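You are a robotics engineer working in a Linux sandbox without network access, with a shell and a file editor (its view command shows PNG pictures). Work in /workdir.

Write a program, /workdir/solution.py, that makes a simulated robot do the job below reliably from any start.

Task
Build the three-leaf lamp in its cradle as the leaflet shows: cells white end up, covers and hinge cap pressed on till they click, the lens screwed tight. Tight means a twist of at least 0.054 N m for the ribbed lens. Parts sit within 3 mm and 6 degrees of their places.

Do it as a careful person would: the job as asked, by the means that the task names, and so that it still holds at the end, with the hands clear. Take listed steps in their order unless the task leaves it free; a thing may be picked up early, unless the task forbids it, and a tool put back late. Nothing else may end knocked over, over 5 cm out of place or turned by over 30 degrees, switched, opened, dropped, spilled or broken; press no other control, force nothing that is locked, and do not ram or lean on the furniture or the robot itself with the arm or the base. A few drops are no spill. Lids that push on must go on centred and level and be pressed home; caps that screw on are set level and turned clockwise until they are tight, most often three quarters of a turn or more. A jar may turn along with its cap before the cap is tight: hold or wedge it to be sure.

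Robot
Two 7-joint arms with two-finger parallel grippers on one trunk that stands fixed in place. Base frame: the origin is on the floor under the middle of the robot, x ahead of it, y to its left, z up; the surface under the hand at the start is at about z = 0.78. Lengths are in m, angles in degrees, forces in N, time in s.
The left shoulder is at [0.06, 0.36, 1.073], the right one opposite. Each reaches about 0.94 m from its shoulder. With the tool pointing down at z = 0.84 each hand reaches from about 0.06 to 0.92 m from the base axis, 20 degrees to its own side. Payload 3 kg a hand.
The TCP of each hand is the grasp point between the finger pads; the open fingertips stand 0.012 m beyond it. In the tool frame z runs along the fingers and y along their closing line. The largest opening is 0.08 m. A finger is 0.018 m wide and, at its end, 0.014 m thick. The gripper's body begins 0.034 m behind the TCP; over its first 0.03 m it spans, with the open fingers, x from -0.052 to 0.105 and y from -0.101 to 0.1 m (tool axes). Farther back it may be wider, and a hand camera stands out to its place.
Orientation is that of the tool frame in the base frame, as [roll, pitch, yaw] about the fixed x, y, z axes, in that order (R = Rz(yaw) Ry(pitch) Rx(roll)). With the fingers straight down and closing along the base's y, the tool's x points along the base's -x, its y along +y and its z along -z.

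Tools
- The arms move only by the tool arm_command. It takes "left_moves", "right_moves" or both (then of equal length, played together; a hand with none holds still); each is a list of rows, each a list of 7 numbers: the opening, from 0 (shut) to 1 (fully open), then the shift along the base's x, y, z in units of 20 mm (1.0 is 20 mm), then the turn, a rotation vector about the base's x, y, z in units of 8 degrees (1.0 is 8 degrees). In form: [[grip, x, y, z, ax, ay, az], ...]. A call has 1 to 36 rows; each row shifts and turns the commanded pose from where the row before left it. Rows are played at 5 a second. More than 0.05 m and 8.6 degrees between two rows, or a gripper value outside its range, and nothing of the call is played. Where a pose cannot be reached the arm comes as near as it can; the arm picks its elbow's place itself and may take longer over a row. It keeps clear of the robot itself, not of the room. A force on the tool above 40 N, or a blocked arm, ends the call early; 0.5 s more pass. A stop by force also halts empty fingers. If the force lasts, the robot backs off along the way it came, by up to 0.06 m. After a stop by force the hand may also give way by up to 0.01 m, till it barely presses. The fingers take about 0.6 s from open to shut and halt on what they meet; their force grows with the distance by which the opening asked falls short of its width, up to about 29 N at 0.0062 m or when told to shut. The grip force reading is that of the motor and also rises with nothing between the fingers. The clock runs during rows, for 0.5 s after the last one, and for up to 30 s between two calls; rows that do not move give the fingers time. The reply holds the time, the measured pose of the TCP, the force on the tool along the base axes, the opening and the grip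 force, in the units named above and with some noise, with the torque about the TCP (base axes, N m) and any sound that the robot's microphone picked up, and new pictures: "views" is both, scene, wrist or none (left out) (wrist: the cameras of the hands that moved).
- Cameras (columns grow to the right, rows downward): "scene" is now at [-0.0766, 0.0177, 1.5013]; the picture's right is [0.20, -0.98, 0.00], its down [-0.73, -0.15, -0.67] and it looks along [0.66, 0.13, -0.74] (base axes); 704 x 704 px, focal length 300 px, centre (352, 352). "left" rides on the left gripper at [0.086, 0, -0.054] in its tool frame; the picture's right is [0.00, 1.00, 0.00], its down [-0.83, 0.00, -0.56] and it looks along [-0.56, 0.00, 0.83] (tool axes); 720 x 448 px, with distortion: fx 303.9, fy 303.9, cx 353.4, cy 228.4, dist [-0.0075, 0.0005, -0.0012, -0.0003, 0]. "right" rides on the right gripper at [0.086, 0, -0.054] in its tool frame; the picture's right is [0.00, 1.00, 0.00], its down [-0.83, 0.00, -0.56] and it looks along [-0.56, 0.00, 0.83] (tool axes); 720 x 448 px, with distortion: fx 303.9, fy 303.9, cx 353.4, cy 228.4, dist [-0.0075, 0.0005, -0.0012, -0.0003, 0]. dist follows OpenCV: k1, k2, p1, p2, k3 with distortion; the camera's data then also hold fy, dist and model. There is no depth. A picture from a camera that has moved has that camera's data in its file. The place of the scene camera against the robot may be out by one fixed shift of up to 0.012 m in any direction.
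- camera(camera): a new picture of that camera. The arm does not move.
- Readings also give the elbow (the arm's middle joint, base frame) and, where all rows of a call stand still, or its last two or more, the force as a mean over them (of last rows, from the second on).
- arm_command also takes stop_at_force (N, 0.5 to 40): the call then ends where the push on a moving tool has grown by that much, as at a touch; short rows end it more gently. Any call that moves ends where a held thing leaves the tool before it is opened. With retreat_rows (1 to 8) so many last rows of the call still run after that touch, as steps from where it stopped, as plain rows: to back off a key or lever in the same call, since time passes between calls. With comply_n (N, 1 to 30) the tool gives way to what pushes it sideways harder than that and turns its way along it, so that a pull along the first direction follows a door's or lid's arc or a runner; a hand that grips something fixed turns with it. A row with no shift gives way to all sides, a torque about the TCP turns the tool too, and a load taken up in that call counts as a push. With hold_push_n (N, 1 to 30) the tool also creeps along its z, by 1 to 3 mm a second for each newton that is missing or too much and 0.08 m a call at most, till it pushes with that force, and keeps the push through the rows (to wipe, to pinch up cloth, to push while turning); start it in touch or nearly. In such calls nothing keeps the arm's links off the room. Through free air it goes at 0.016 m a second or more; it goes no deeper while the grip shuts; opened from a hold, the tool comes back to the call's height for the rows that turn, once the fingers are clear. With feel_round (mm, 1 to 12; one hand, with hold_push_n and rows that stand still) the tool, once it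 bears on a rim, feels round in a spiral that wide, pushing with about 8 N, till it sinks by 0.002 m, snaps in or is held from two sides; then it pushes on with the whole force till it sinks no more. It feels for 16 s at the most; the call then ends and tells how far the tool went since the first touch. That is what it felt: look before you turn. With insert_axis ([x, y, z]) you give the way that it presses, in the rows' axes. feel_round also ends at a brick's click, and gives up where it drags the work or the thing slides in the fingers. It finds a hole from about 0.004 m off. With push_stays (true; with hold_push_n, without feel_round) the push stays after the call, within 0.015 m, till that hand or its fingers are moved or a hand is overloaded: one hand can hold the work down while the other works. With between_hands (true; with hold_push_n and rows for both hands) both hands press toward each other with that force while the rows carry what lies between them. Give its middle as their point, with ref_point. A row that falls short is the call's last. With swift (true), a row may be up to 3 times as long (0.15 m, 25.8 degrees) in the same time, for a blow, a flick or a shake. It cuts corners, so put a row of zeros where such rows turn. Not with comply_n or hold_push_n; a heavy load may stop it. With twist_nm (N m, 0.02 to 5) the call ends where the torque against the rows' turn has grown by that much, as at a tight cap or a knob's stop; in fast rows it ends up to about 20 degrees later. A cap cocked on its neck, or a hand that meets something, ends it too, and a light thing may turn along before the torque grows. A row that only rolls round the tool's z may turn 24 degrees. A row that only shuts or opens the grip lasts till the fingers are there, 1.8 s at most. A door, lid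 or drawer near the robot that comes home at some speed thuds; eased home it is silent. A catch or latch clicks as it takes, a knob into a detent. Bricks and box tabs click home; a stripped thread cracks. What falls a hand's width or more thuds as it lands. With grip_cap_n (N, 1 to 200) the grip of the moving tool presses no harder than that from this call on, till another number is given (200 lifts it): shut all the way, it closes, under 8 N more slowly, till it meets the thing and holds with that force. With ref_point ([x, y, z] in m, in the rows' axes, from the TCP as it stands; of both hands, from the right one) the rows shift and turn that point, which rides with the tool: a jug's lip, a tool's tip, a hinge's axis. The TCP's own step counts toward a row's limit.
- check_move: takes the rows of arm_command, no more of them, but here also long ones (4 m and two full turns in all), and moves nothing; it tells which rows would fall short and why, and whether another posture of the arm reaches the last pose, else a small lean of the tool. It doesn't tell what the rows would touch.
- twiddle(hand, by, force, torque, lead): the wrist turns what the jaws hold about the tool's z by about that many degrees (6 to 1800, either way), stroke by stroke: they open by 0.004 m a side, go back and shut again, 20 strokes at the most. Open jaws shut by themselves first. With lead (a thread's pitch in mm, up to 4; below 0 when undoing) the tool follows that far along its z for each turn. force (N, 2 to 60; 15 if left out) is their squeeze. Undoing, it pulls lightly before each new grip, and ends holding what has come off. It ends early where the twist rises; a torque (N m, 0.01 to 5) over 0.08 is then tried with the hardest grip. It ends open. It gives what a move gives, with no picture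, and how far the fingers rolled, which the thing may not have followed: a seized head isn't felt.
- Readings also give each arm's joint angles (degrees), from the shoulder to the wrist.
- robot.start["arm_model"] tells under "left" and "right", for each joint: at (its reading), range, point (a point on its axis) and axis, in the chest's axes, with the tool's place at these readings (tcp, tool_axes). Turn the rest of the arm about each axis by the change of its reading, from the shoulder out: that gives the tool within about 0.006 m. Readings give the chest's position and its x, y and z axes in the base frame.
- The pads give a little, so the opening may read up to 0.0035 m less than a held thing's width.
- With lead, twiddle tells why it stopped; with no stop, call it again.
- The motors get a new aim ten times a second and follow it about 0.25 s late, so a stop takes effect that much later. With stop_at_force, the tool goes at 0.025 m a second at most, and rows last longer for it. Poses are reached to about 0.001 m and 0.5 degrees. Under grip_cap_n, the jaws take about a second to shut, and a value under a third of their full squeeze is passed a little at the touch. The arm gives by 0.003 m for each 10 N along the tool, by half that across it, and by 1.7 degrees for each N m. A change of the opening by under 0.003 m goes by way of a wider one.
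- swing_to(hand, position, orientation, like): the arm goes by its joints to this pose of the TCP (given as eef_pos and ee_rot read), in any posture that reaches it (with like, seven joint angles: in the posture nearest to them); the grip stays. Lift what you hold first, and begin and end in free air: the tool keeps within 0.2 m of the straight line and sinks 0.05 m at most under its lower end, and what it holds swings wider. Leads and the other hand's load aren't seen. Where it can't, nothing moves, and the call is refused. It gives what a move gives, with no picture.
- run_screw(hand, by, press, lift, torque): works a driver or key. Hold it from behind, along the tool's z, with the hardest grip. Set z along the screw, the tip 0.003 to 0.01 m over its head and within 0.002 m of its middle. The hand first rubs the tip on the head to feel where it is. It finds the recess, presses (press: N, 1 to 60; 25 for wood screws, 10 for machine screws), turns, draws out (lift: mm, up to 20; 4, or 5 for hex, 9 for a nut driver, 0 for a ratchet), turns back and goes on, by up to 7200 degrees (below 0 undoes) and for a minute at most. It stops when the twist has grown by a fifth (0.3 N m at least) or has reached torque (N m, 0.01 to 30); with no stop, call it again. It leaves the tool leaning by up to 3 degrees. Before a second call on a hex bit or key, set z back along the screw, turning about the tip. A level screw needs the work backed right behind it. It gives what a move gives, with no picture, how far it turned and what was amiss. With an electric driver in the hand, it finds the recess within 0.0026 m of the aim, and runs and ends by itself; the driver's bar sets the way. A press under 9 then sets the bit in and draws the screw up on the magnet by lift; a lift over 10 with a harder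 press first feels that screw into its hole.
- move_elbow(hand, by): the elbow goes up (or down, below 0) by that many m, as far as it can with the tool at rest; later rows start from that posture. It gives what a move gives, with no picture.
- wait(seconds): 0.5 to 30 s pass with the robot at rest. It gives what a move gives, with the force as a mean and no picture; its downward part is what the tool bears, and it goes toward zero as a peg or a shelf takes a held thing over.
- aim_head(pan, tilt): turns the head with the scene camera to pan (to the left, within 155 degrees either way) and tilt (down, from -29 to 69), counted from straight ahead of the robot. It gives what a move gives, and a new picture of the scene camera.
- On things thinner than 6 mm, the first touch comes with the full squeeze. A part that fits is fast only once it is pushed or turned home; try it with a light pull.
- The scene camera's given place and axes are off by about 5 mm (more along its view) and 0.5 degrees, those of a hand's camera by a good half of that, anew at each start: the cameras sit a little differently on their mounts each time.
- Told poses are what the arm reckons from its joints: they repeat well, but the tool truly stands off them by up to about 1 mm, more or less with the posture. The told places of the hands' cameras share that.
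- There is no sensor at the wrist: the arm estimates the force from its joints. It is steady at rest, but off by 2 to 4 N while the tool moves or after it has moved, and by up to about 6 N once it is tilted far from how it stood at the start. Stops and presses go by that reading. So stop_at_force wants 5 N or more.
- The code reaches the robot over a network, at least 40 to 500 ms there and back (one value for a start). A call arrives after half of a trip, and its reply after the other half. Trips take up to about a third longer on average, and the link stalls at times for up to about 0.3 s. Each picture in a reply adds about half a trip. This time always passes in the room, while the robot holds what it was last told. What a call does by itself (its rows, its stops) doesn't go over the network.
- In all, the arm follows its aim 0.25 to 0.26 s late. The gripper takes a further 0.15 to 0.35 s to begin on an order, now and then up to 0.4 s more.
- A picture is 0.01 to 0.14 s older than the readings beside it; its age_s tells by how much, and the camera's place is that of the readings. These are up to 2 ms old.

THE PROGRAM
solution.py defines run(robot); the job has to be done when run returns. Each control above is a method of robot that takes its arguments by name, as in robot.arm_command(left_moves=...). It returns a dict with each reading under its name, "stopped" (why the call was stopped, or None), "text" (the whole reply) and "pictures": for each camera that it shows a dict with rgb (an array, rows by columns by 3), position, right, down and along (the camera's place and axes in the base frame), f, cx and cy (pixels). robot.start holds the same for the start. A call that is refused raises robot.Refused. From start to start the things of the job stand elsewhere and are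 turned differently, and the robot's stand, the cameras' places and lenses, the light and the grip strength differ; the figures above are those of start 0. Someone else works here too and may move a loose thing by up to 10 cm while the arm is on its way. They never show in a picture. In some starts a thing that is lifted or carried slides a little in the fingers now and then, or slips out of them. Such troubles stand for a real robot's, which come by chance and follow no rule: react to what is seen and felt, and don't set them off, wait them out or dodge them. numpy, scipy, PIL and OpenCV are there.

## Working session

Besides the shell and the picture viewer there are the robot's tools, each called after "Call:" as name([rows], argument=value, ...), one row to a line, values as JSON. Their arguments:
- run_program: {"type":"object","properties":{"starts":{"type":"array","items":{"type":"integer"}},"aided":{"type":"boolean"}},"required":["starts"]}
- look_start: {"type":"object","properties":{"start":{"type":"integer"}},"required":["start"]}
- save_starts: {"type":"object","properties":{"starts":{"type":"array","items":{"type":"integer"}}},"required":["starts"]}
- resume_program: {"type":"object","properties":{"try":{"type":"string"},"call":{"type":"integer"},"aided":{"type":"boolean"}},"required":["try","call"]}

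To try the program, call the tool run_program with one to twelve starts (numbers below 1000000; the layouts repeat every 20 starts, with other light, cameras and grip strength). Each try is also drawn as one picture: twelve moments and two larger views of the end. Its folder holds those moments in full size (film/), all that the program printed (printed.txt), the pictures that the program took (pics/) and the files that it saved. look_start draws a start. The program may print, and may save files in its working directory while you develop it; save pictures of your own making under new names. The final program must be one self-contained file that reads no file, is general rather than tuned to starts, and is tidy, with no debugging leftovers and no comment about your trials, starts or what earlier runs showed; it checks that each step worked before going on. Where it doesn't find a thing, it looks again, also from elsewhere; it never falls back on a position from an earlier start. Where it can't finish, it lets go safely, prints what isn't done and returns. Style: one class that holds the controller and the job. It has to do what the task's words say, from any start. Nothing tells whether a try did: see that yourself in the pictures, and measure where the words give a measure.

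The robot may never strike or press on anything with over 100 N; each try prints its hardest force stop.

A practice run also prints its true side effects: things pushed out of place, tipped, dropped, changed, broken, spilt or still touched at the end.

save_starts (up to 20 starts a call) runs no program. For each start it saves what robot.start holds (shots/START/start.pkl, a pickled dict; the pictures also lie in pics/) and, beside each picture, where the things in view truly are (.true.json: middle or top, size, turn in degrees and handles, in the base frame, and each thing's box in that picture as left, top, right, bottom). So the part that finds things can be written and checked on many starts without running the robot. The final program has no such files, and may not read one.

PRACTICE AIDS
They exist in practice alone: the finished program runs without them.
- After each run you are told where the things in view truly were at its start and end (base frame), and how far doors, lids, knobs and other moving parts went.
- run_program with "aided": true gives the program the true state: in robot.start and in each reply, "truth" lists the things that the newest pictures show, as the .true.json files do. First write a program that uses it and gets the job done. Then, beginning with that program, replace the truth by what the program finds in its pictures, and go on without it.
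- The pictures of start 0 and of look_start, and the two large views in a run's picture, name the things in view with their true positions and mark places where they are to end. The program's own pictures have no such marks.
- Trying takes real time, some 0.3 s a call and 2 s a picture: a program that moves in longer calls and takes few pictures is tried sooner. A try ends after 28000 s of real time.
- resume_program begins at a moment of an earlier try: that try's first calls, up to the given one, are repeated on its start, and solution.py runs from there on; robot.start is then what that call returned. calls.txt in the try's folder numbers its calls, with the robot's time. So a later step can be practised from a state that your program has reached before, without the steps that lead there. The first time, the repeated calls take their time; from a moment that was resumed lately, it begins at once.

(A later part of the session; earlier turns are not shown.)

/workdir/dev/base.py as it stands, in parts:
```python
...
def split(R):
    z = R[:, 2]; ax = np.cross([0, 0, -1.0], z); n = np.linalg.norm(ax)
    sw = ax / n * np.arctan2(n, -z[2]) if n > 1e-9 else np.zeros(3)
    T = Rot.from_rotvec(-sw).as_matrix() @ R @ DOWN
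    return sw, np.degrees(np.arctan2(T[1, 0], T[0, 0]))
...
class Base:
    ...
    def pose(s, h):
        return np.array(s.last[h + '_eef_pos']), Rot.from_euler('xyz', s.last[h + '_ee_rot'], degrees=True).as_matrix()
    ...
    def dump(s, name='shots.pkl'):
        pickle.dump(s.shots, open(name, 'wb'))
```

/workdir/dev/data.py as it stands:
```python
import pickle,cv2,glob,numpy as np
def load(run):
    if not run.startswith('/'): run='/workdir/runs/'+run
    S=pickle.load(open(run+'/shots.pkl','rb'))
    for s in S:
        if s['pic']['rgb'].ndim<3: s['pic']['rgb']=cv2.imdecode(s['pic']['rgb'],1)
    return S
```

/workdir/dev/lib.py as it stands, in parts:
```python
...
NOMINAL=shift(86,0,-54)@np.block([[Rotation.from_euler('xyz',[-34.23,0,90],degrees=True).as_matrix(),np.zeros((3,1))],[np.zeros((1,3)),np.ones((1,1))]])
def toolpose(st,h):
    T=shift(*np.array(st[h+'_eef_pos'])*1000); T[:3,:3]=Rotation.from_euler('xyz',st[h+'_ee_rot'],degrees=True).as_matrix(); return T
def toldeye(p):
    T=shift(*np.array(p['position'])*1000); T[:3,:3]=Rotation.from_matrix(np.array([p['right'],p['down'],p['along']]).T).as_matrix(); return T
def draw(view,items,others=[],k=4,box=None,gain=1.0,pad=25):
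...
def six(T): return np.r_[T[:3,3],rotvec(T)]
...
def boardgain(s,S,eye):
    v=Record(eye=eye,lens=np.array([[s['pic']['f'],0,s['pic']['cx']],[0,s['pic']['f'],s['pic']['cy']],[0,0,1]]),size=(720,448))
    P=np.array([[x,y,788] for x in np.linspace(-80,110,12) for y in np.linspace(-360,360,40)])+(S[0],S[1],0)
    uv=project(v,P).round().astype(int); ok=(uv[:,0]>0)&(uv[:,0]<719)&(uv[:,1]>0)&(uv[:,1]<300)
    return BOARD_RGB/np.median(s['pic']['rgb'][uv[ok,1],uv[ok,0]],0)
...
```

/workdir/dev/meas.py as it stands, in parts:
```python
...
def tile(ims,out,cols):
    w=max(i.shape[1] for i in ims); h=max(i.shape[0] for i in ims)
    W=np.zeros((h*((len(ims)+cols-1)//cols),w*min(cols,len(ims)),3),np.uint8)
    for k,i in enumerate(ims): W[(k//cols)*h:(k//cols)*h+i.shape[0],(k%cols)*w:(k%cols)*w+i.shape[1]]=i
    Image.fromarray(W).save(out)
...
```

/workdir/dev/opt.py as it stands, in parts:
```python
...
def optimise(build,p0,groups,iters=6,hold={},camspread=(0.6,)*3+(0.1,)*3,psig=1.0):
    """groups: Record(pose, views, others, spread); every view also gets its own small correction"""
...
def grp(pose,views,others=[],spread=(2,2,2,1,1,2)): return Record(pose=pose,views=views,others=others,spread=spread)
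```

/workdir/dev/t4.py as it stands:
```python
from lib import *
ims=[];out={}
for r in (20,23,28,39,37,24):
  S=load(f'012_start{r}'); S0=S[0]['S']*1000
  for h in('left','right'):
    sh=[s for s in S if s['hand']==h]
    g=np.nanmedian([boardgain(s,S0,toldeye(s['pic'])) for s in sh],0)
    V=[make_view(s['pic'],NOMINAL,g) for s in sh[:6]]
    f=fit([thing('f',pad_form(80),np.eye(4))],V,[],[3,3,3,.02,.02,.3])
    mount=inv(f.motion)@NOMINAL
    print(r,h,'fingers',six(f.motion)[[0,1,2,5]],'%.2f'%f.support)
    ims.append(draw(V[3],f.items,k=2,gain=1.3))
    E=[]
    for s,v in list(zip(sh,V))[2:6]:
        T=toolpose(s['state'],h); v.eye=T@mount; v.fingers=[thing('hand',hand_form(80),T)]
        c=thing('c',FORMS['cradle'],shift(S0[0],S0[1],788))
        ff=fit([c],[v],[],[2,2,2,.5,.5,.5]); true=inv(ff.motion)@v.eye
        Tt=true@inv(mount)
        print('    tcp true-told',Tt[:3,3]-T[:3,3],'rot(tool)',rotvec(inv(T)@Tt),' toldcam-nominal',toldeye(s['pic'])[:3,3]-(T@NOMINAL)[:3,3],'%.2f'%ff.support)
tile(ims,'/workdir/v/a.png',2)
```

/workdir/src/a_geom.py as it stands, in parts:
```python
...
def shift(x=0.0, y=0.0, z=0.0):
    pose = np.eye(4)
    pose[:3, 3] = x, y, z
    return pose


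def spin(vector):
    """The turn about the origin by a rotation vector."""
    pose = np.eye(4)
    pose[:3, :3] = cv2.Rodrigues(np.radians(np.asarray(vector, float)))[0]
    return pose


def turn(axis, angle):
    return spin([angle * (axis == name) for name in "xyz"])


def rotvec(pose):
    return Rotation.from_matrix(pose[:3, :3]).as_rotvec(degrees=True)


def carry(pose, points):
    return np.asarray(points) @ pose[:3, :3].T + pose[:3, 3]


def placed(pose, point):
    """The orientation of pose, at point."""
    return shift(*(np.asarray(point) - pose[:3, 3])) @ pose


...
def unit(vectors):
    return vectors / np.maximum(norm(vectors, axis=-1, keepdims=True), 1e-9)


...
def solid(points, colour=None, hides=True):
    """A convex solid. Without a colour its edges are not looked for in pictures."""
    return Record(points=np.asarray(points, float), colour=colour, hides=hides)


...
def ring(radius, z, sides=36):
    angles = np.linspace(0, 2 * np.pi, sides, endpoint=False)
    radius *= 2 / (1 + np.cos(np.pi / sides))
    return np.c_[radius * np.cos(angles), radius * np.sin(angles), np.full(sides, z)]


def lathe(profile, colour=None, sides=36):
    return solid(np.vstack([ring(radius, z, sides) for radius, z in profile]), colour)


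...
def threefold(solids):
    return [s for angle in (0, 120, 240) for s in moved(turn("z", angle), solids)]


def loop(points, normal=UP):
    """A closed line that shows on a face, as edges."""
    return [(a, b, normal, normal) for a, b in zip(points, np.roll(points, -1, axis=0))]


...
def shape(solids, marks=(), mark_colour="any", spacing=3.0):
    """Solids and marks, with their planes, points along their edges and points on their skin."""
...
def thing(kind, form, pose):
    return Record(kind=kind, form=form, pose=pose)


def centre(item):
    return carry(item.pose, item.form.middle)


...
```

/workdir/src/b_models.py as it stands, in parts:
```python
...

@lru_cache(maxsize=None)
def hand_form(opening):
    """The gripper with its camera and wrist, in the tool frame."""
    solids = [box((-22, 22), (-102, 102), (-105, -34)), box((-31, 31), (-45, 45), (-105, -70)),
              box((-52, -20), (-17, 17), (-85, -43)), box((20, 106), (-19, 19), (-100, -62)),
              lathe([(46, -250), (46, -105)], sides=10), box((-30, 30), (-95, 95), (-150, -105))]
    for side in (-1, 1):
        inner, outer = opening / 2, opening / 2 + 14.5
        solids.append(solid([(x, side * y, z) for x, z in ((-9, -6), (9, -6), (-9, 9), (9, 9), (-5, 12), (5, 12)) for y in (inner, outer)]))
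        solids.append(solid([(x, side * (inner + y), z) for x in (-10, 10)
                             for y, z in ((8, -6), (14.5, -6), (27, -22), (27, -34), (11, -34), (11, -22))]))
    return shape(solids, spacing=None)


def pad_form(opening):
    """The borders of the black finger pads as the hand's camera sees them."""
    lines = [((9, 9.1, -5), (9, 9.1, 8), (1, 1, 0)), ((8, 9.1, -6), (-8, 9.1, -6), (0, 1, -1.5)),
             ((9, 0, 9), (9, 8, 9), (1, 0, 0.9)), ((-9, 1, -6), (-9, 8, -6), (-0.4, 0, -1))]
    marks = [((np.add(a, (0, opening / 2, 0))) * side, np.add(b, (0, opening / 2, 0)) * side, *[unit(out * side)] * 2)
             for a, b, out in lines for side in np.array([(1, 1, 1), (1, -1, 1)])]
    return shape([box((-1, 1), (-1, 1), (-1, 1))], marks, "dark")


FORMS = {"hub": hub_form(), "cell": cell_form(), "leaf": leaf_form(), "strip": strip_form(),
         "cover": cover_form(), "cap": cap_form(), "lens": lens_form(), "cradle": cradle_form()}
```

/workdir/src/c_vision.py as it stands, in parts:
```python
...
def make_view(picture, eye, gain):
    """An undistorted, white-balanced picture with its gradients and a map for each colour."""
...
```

View /workdir/v/a.png

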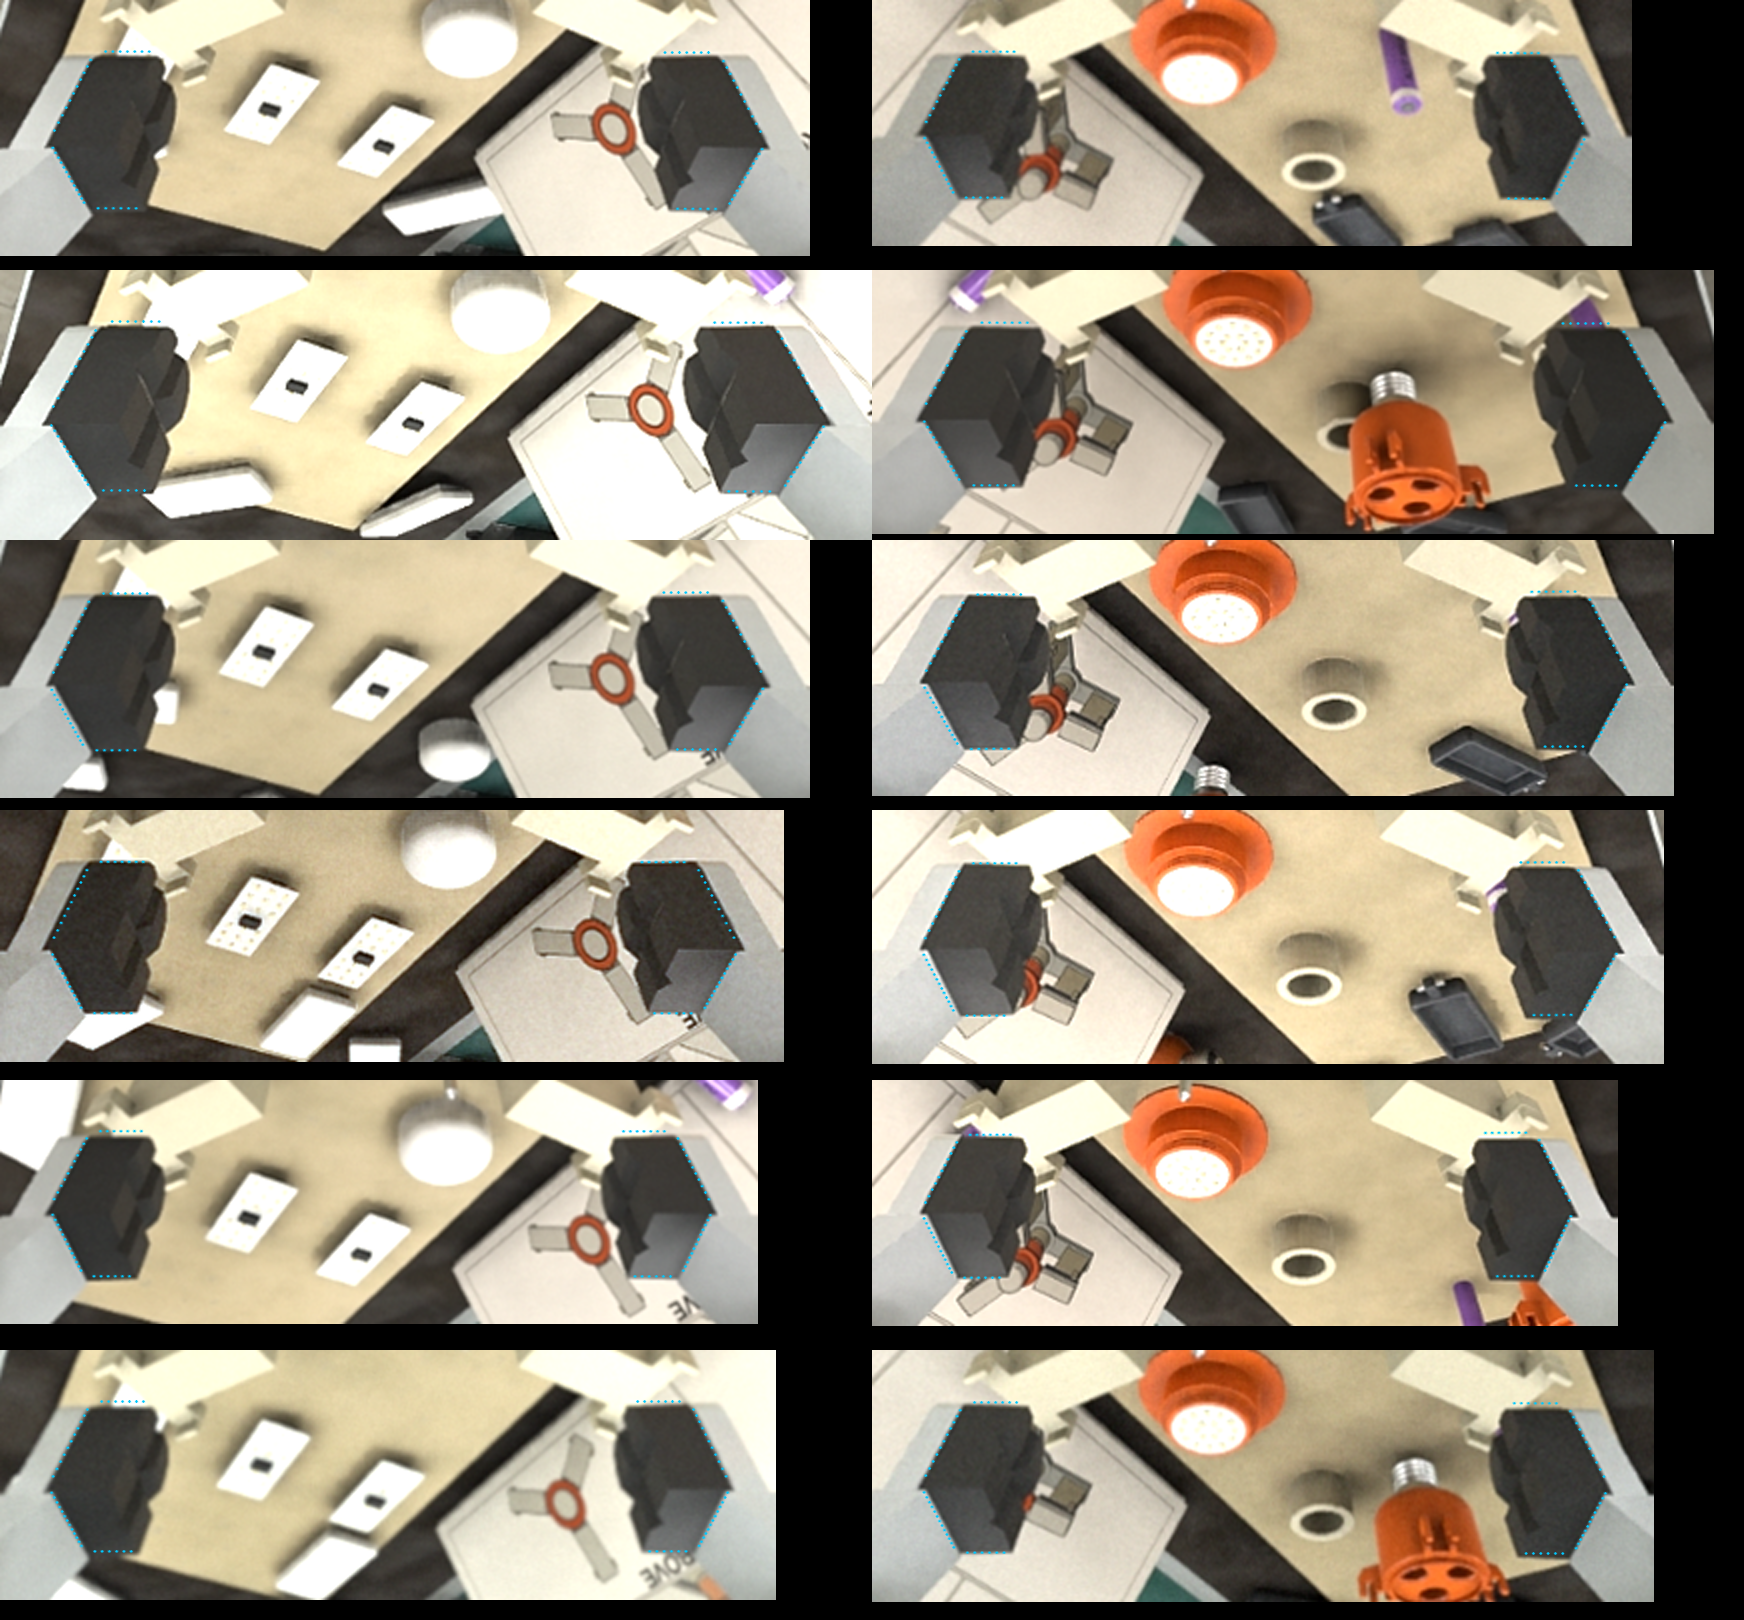

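```bash
cd /workdir; python3 - <<'E'
s=open('src/b_models.py').read()
a=s.index('@lru_cache'); b=s.index('def pad_form')
s=s[:a]+'''def finger_solids(opening):
    tip = [(x, y, z) for x, z in ((-9, -6), (9, -6), (-9, 9), (9, 9), (-5, 12), (5, 12)) for y in (0, 14.5)]
    link = [(x, y, z) for x in (-10, 10) for y, z in ((8, -6), (14.5, -6), (27, -22), (27, -34), (11, -34), (11, -22))]
    return [solid(np.add(points, (0, opening / 2, 0)) * (1, side, 1)) for points in (tip, link) for side in (-1, 1)]


@lru_cache(maxsize=None)
def finger_form(opening):
    return shape(finger_solids(opening), spacing=None)


@lru_cache(maxsize=None)
def hand_form(opening):
    """The gripper with its camera and wrist, in the tool frame."""
    return shape([box((-22, 22), (-102, 102), (-105, -34)), box((-31, 31), (-45, 45), (-105, -70)),
                  box((-52, -20), (-17, 17), (-85, -43)), box((20, 106), (-19, 19), (-100, -44)),
                  lathe([(46, -250), (46, -105)], sides=10), box((-30, 30), (-95, 95), (-150, -105)),
                  *finger_solids(opening)], spacing=None)


'''+s[b:]
open('src/b_models.py','w').write(s)
E
cd dev; sed -i 's/hand_form(/finger_form(/' lib.py t4.py; cat > t5.py <<'E'
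from opt import *
G=[]
for r in (20,23,28,39,37,24):
  S=load(f'012_start{r}'); S0=S[0]['S']*1000
  for h in('left','right'):
    sh=[s for s in S if s['hand']==h]
    g=np.nanmedian([boardgain(s,S0,toldeye(s['pic'])) for s in sh],0)
    V=[make_view(s['pic'],NOMINAL,g) for s in sh[:6]]
    f=fit([thing('f',pad_form(80),np.eye(4))],V,[],[3,3,3,.02,.02,.02])
    mount=inv(f.motion)@NOMINAL; E=[]
    for s,v in list(zip(sh,V))[2:6]:
        T=toolpose(s['state'],h); v.eye=T@mount; v.fingers=[thing('hand',finger_form(80),T)]
        c=thing('c',FORMS['cradle'],shift(S0[0]+1.2,S0[1],787.6))
        ff=fit([c],[v],[],[2,2,2,.5,.5,.5]); E.append(six(inv(mount)@inv(T)@inv(ff.motion)@v.eye))
    E=np.mean(E,0); mount=mount@shift(*E[:3])@spin(E[3:])
    for v in V: v.eye=mount; v.fingers=[]; v.rgb=None
    G.append(grp(np.eye(4),V[1:5],spread=(.4,.4,.4,.08,.08,.08)))
def build(p):
    opening=80
    lines = [((p.xf, p.y1, -5), (p.xf, p.y1b, 7.5), (1, 1, 0)), ((7, p.y2, p.zb), (-8, p.y2b, p.zb), (0, 1, -1.5)),
             ((p.xf, 0, p.zt), (p.xf, 8, p.zt), (1, 0, 0.9)), ((p.xb, 1, p.zb), (p.xb, 7.5, p.zb), (-0.4, 0, -1))]
    marks = [((np.add(a, (0, opening / 2, 0))) * side, np.add(b, (0, opening / 2, 0)) * side, *[unit(out * side)] * 2)
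             for a, b, out in lines for side in np.array([(1, 1, 1), (1, -1, 1)])]
    return shape([box((-1, 1), (-1, 1), (-1, 1))], marks, "dark")
optimise(build,dict(xf=9,y1=9.2,y1b=9.2,y2=8.6,y2b=8.6,zb=-6,zt=8.3,xb=-9),G,8,hold=dict(xf=.01,zb=.01),camspread=(.02,)*3+(.01,)*3)
print(np.array([g.x for g in G]))
E
python3 t5.py
```

```text
med|r| 0.09 support 0.76 xf=9.00(0.01) y1=9.35(0.08) y1b=9.27(0.08) y2=8.74(0.11) y2b=8.75(0.11) zb=-6.00(0.01) zt=8.56(0.14) xb=-9.28(0.23)
[[ 0.09  0.12 -0.17 -0.02 -0.01  0.01]
 [-0.08 -0.02  0.04 -0.03  0.    0.03]
 [ 0.08 -0.04 -0.6  -0.02  0.    0.01]
 [-0.15 -0.18 -0.1  -0.05 -0.    0.03]
 [-0.03  0.11  0.01 -0.04 -0.    0.01]
 [ 0.21 -0.37 -0.3  -0.02 -0.    0.02]
 [-0.09  0.3  -0.18 -0.01 -0.01  0.  ]
 [-0.06  0.95  0.18 -0.06 -0.    0.02]
 [-0.18  0.21  0.08 -0.03  0.01  0.02]
 [ 0.02 -0.5  -0.21 -0.02  0.    0.02]
 [-0.36  0.24  0.12 -0.02  0.    0.  ]
 [-0.02 -0.22 -0.07 -0.02 -0.    0.02]]
```

```bash
cd /workdir; python3 - <<'E'
s=open('src/b_models.py').read()
s=s.replace('''((9, 9.1, -5), (9, 9.1, 8), (1, 1, 0)), ((8, 9.1, -6), (-8, 9.1, -6), (0, 1, -1.5)),
             ((9, 0, 9), (9, 8, 9), (1, 0, 0.9)), ((-9, 1, -6), (-9, 8, -6), (-0.4, 0, -1))]''','''((9, 9.3, -5), (9, 9.3, 7.5), (1, 1, 0)), ((7, 8.75, -6), (-8, 8.75, -6), (0, 1, -1.5)),
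             ((9, 0, 8.55), (9, 8, 8.55), (1, 0, 0.9)), ((-9.3, 1, -6), (-9.3, 7.5, -6), (-0.4, 0, -1))]''')
open('src/b_models.py','w').write(s)
E
cd dev; cat >> lib.py <<'E'
import copy,os
def calib(shots,h,S0):
    sh=[s for s in shots if s['hand']==h and s['state'][h+'_width']>0.079 and s['name'] in('cradle','survey')]
    g=np.nanmedian([boardgain(s,S0,toldeye(s['pic'])) for s in sh],0)
    V=[make_view(s['pic'],NOMINAL,g) for s in sh[:7]]
    pads=[thing('f',pad_form(80),np.eye(4))]
    mount=inv(fit(pads,V,[],[3,3,4,.02,.02,.02]).motion)@NOMINAL; E=[]
    for s,v in zip(sh,V):
        if s['name']!='cradle': continue
        T=toolpose(s['state'],h); v.eye=T@mount; v.fingers=[thing('hand',finger_form(80),T)]
        ff=fit([thing('c',FORMS['cradle'],shift(S0[0]+1.2,S0[1],787.6))],[v],[],[2,2,2,.5,.5,.5]); E.append(rotvec(inv(T)@inv(ff.motion)@T))
    mount=spin(np.median(E,0)*(1,1,0))@mount
    for v in V: v.eye=mount; v.fingers=[]
    f=fit(pads,V,[],[.7,.7,.7,.01,.01,.5]); mount=inv(f.motion)@mount
    return mount,g
CALRUN={'start12':('004_start12',(600,0)),'start0':('003_start0',(500,150))}
def getviews(run,names=None,idx=None):
    shots=load(run); key=run.split('_')[1]
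    cr,S0=CALRUN.get(key,(run,None))
    if S0 is None: S0=shots[0]['S']*1000
    fn=f'/workdir/dev/mount_{key}.pkl'
    if not os.path.exists(fn):
        cs=load(cr); pickle.dump({h:calib(cs,h,S0) for h in('left','right') if any(s['hand']==h and s['name']=='cradle' for s in cs)},open(fn,'wb'))
    M=pickle.load(open(fn,'rb')); out=[]
    for i,s in enumerate(shots):
        h=s['hand']
        if h not in M or (names and s['name'] not in names) or (idx is not None and i not in idx): continue
        T=toolpose(s['state'],h); v=make_view(s['pic'],T@M[h][0],M[h][1]); v.shot=s; v.i=i; v.tool=T; v.hand=h
        v.fingers=[thing('hand',finger_form(round(s['state'][h+'_width']*1000)),T)]
        v.cradle=thing('cradle',FORMS['cradle'],shift(S0[0]+1.2,S0[1],787.6)); out.append(v)
    return out
def truthpose(t):
    k=t['name'].split()[-1]; c=np.array(t['centre'])*1000; yaw=t['yaw']
    if k=='hub': return k,shift(*c)@turn('z',yaw+90)@shift(-6.5,0,-37.5)
    if k=='leaf': return k,shift(*c)@turn('z',yaw+180)@shift(-6.5,0,-6.5)
    if k in FORMS and k!='cradle': return k,shift(*c)@turn('z',yaw)@shift(0,0,-t['size'][2]*500)
    return None,None
def truththings(v):
    out=[]
    for t in v.shot['truth']:
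        k,T=truthpose(t)
        if k: it=thing(k,FORMS[k],T); it.tilt=t['tilt']; out.append(it)
    return out
E
cat > t6.py <<'E'
from lib import *
kind=sys.argv[1]; ims=[]
for spec in sys.argv[2:]:
    run,i=spec.split(':'); v=getviews(glob.glob(f'/workdir/runs/{run}*')[0].split('/')[-1],idx=[int(i)])[0]
    T=truththings(v); it=min([t for t in T if t.kind==kind],key=lambda t:norm(centre(t)-v.eye[:3,3]))
    others=[t for t in T if t is not it]+[v.cradle]
    f=fit([it],[v],others,[2,2,2,2,2,2]); print(spec,six(inv(it.pose)@f.items[0].pose),'%.2f'%f.support)
    ims.append(draw(v,f.items,others,k=600,gain=1.8 if kind=='leaf' else 1.1,pad=12))
tile(ims,'/workdir/v/a.png',3)
E
python3 t6.py hub 005:1 005:2 004:23 004:26 004:15 005:11
```

```text
005:1 [ 0.84 -0.41  0.41 -0.77 -0.68 -0.41] 0.54
005:2 [-1.01 -0.56  0.91 -0.35  1.07 -0.39] 0.60
004:23 [-0.67  0.79  0.07 -1.1  -0.14 -1.41] 0.48
004:26 [-1.4   1.71  0.75  2.67  0.76  0.27] 0.60
004:15 [-0.56 -0.5   0.69 -0.73  0.7  -0.14] 0.59
005:11 [-0.05  0.02  0.58 -0.11  0.5  -0.42] 0.56
```

View /workdir/v/a.png

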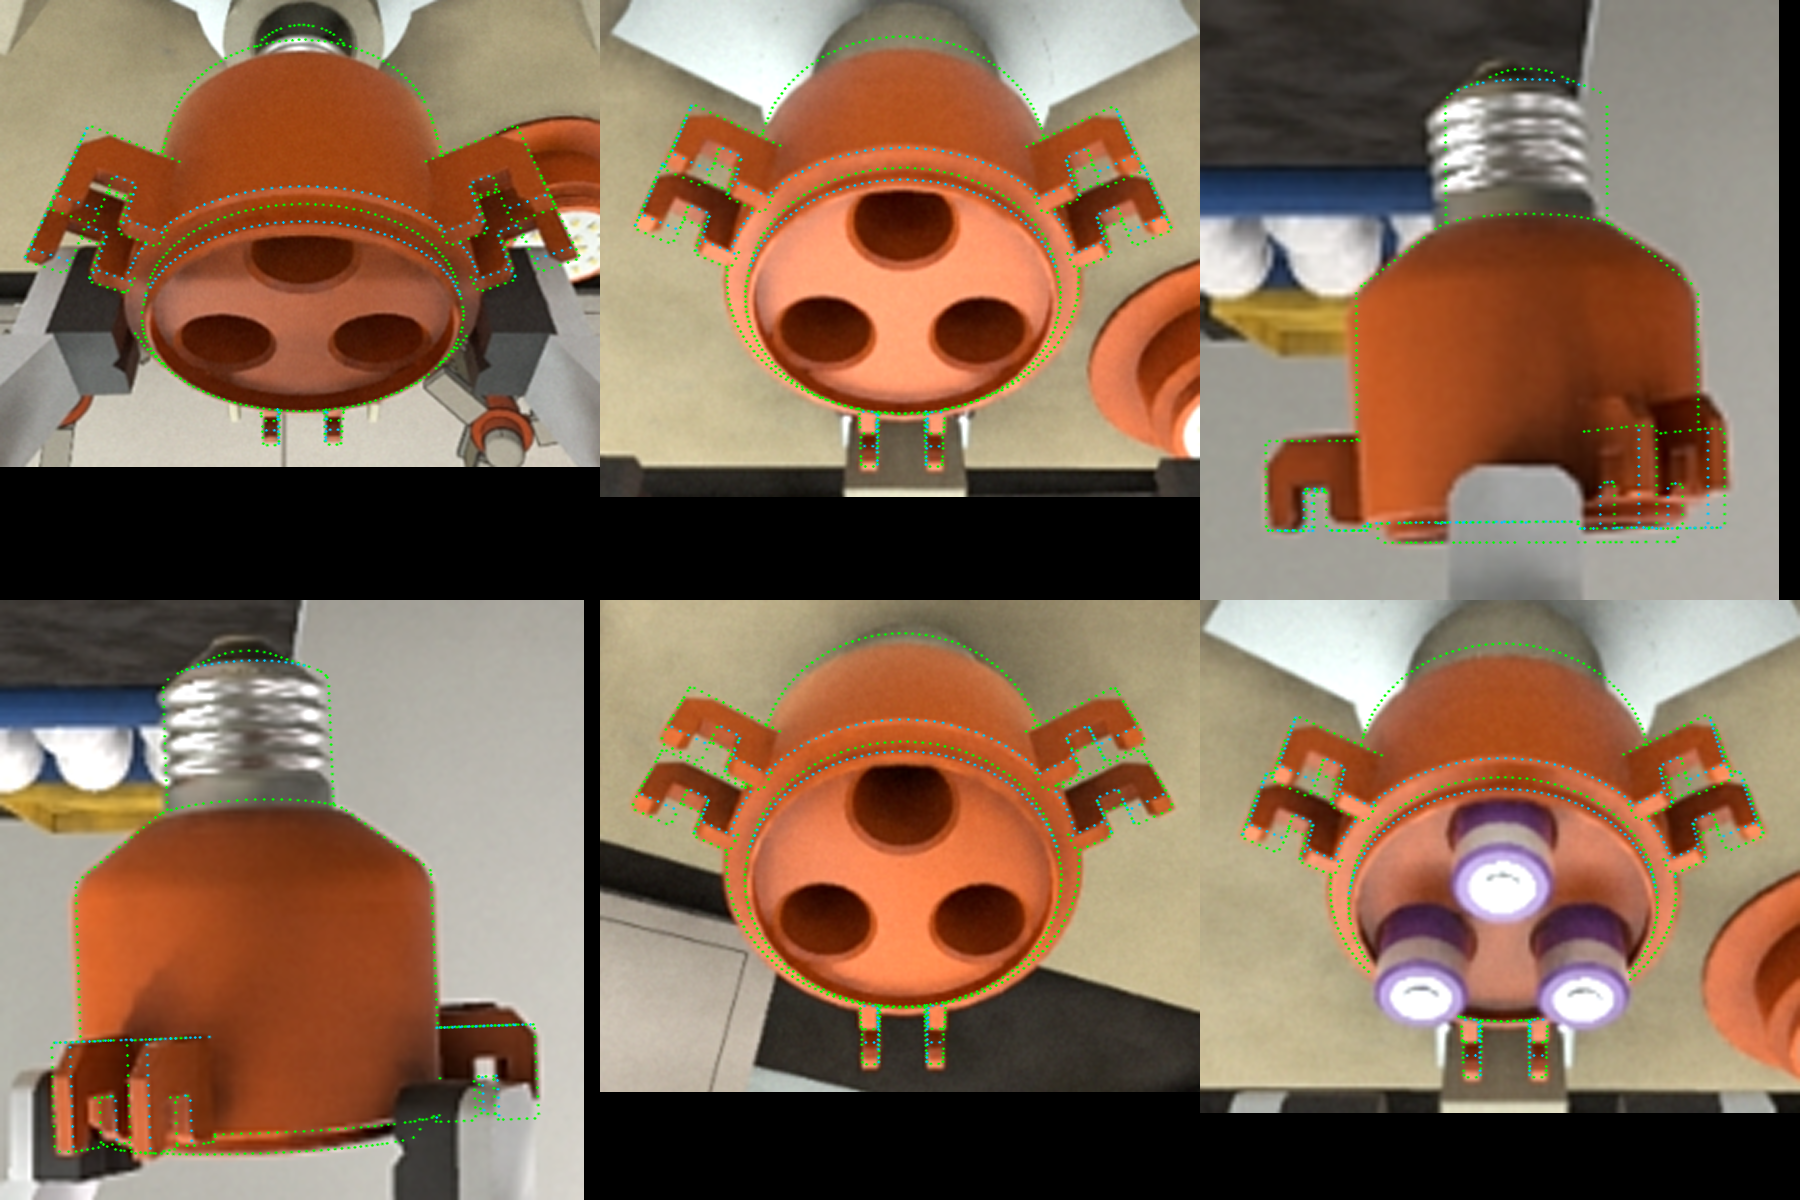

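```bash
cd /workdir/dev; cat >> opt.py <<'E'
def groups(kind,specs,form=None,spread=(1,1,1,1.5,1.5,2),init=(2,2,2,2,2,2),pick=None):
    G=[]
    for spec in specs:
        run,ii=spec.split(':'); V=getviews(glob.glob(f'/workdir/runs/{run}*')[0].split('/')[-1],idx=[int(i) for i in ii.split(',')])
        v=V[0]; T=truththings(v)
        it=min([t for t in T if t.kind==kind],key=lambda t:norm(centre(t)-carry(v.eye,[0,20,90])))
        others=[t for t in T if t is not it]+[v.cradle]
        oh='left' if v.hand=='right' else 'right'; st=v.shot['state']
        others.append(thing('hand',finger_form(round(st[oh+'_width']*1000)),toolpose(st,oh)))
        it.form=form or it.form
        sp=np.array(init,float); sp[3:5]+=it.tilt
        f=fit([it],V,others,sp); g=grp(f.items[0].pose,V,others,spread); g.truth=it.pose; g.spec=spec; G.append(g)
    return G
def report(G,gain=1.1,n=6,k=600):
    for g in G: print(g.spec,six(placed(np.eye(4),g.items[0].pose[:3,3]-g.truth[:3,3])),six(inv(g.truth)@g.items[0].pose)[3:],'tilt',g.shot if 0 else '')
    tile([draw(g.views[0],[g.items[0]],g.others,k=k,gain=gain,pad=12) for g in G[:n]],'/workdir/v/a.png',3)
E
cat > t7.py <<'E'
from opt import *
def build(p):
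    def prong(y):
        ys=(y*p.yi,y*p.yo)
        return [solid([(x,yy,z) for yy in ys for x,z in ((26,p.zb),(p.ro-p.ch,p.zb),(p.ro,p.zb+p.ch),(p.ro,p.zf),(26,p.zf))],"orange"),
                box((26,p.s0),ys,(p.zf,p.zp),"orange"), box((p.s1,p.ro),ys,(p.zf,p.zp),"orange")]
    lip=lathe([(p.rl, p.zt), (p.rl, 75)], "orange"); lip.hides=False
    body = [lathe([(4.5, 0), (p.rs, p.z0), (p.rs, p.zn)], "any", 24),
            lathe([(p.rn, p.zn), (p.r2,p.z2), (p.r, p.zs), (p.r, p.zt)], "orange"), lip]
    holes = [edge for angle in (60, 180, 300) for edge in loop(carry(turn("z", angle) @ shift(x=p.hp), ring(p.hr, p.zt, 20)))]
    return shape(body + threefold(prong(1)+prong(-1)), holes+loop(ring(p.ri,75)),spacing=None)
p0=dict(yi=4.5,yo=7.5,zb=58,ro=41.5,ch=2.5,zf=66,s0=32,s1=35.5,zp=73,rl=24.4,zt=72,rs=13,z0=6,zn=26,rn=15,r2=26,z2=35,r=28,zs=40,hp=14,hr=7.4,ri=23)
G=groups('hub',['005:1','005:2','004:23','004:26','004:14,15,16,17','005:11','005:4,5','005:7,8','004:21','004:24','004:27','004:25','012_start23:10','012_start28:10','012_start37:10'],build(Record(**p0)))
optimise(build,p0,G,7,camspread=(.3,)*3+(.05,)*3,psig=1.5)
report(G)
E
time python3 t7.py
```

```text
med|r| 0.42 support 0.71 yi=4.64(0.02) yo=7.57(0.02) zb=58.59(0.06) ro=41.64(0.06) ch=3.90(0.09) zf=65.64(0.06) s0=32.29(0.05) s1=36.20(0.10) zp=72.42(0.04) rl=23.84(0.04) zt=71.80(0.03) rs=12.85(0.10) z0=7.54(0.26) zn=27.00(0.13) rn=15.25(0.33) r2=25.76(0.21) z2=34.76(0.31) r=28.10(0.04) zs=39.36(0.14) hp=14.49(0.03) hr=7.37(0.02) ri=23.32(0.04)
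005:1 [ 1.7  -0.39  0.31  0.    0.    0.  ] [-0.71 -0.64 -0.35] tilt 
005:2 [ 0.89 -0.14  0.52  0.    0.    0.  ] [ 0.01  0.1  -0.26] tilt 
004:23 [ 2.5   3.02 -1.4   0.    0.    0.  ] [ 0.75 -3.47  0.05] tilt 
004:26 [ 1.82  0.04 -1.06  0.    0.    0.  ] [ 1.36 -3.63  0.87] tilt 
004:14,15,16,17 [0.91 0.7  0.33 0.   0.   0.  ] [-0.04 -0.15  0.12] tilt 
005:11 [1.27 0.07 0.54 0.   0.   0.  ] [-0.14 -0.1  -0.41] tilt 
005:4,5 [0.9  0.42 0.51 0.   0.   0.  ] [ 0.25 -0.15 -0.11] tilt 
005:7,8 [-1.26 -0.41  0.26  0.    0.    0.  ] [0.03 2.25 0.77] tilt 
004:21 [2.4  1.55 0.17 0.   0.   0.  ] [ 0.74 -3.5  -0.14] tilt 
004:24 [ 1.97  1.81 -1.01  0.    0.    0.  ] [ 0.96 -3.29 -0.26] tilt 
004:27 [ 0.39 -0.95 -1.17  0.    0.    0.  ] [ 0.85 -3.91  0.55] tilt 
004:25 [ 2.41  2.48 -1.17  0.    0.    0.  ] [ 2.75 -2.85  0.04] tilt 
012_start23:10 [ 1.01  1.5  -0.93  0.    0.    0.  ] [-0.08  0.14 -0.13] tilt 
012_start28:10 [ 0.22 -0.17  0.33  0.    0.    0.  ] [ 0.13  0.03 -0.  ] tilt 
012_start37:10 [ 1.71 -0.76 -0.84  0.    0.    0.  ] [-0.13 -0.06  0.23] tilt 
real	0m27.618s
user	0m46.159s
sys	0m0.825s
```

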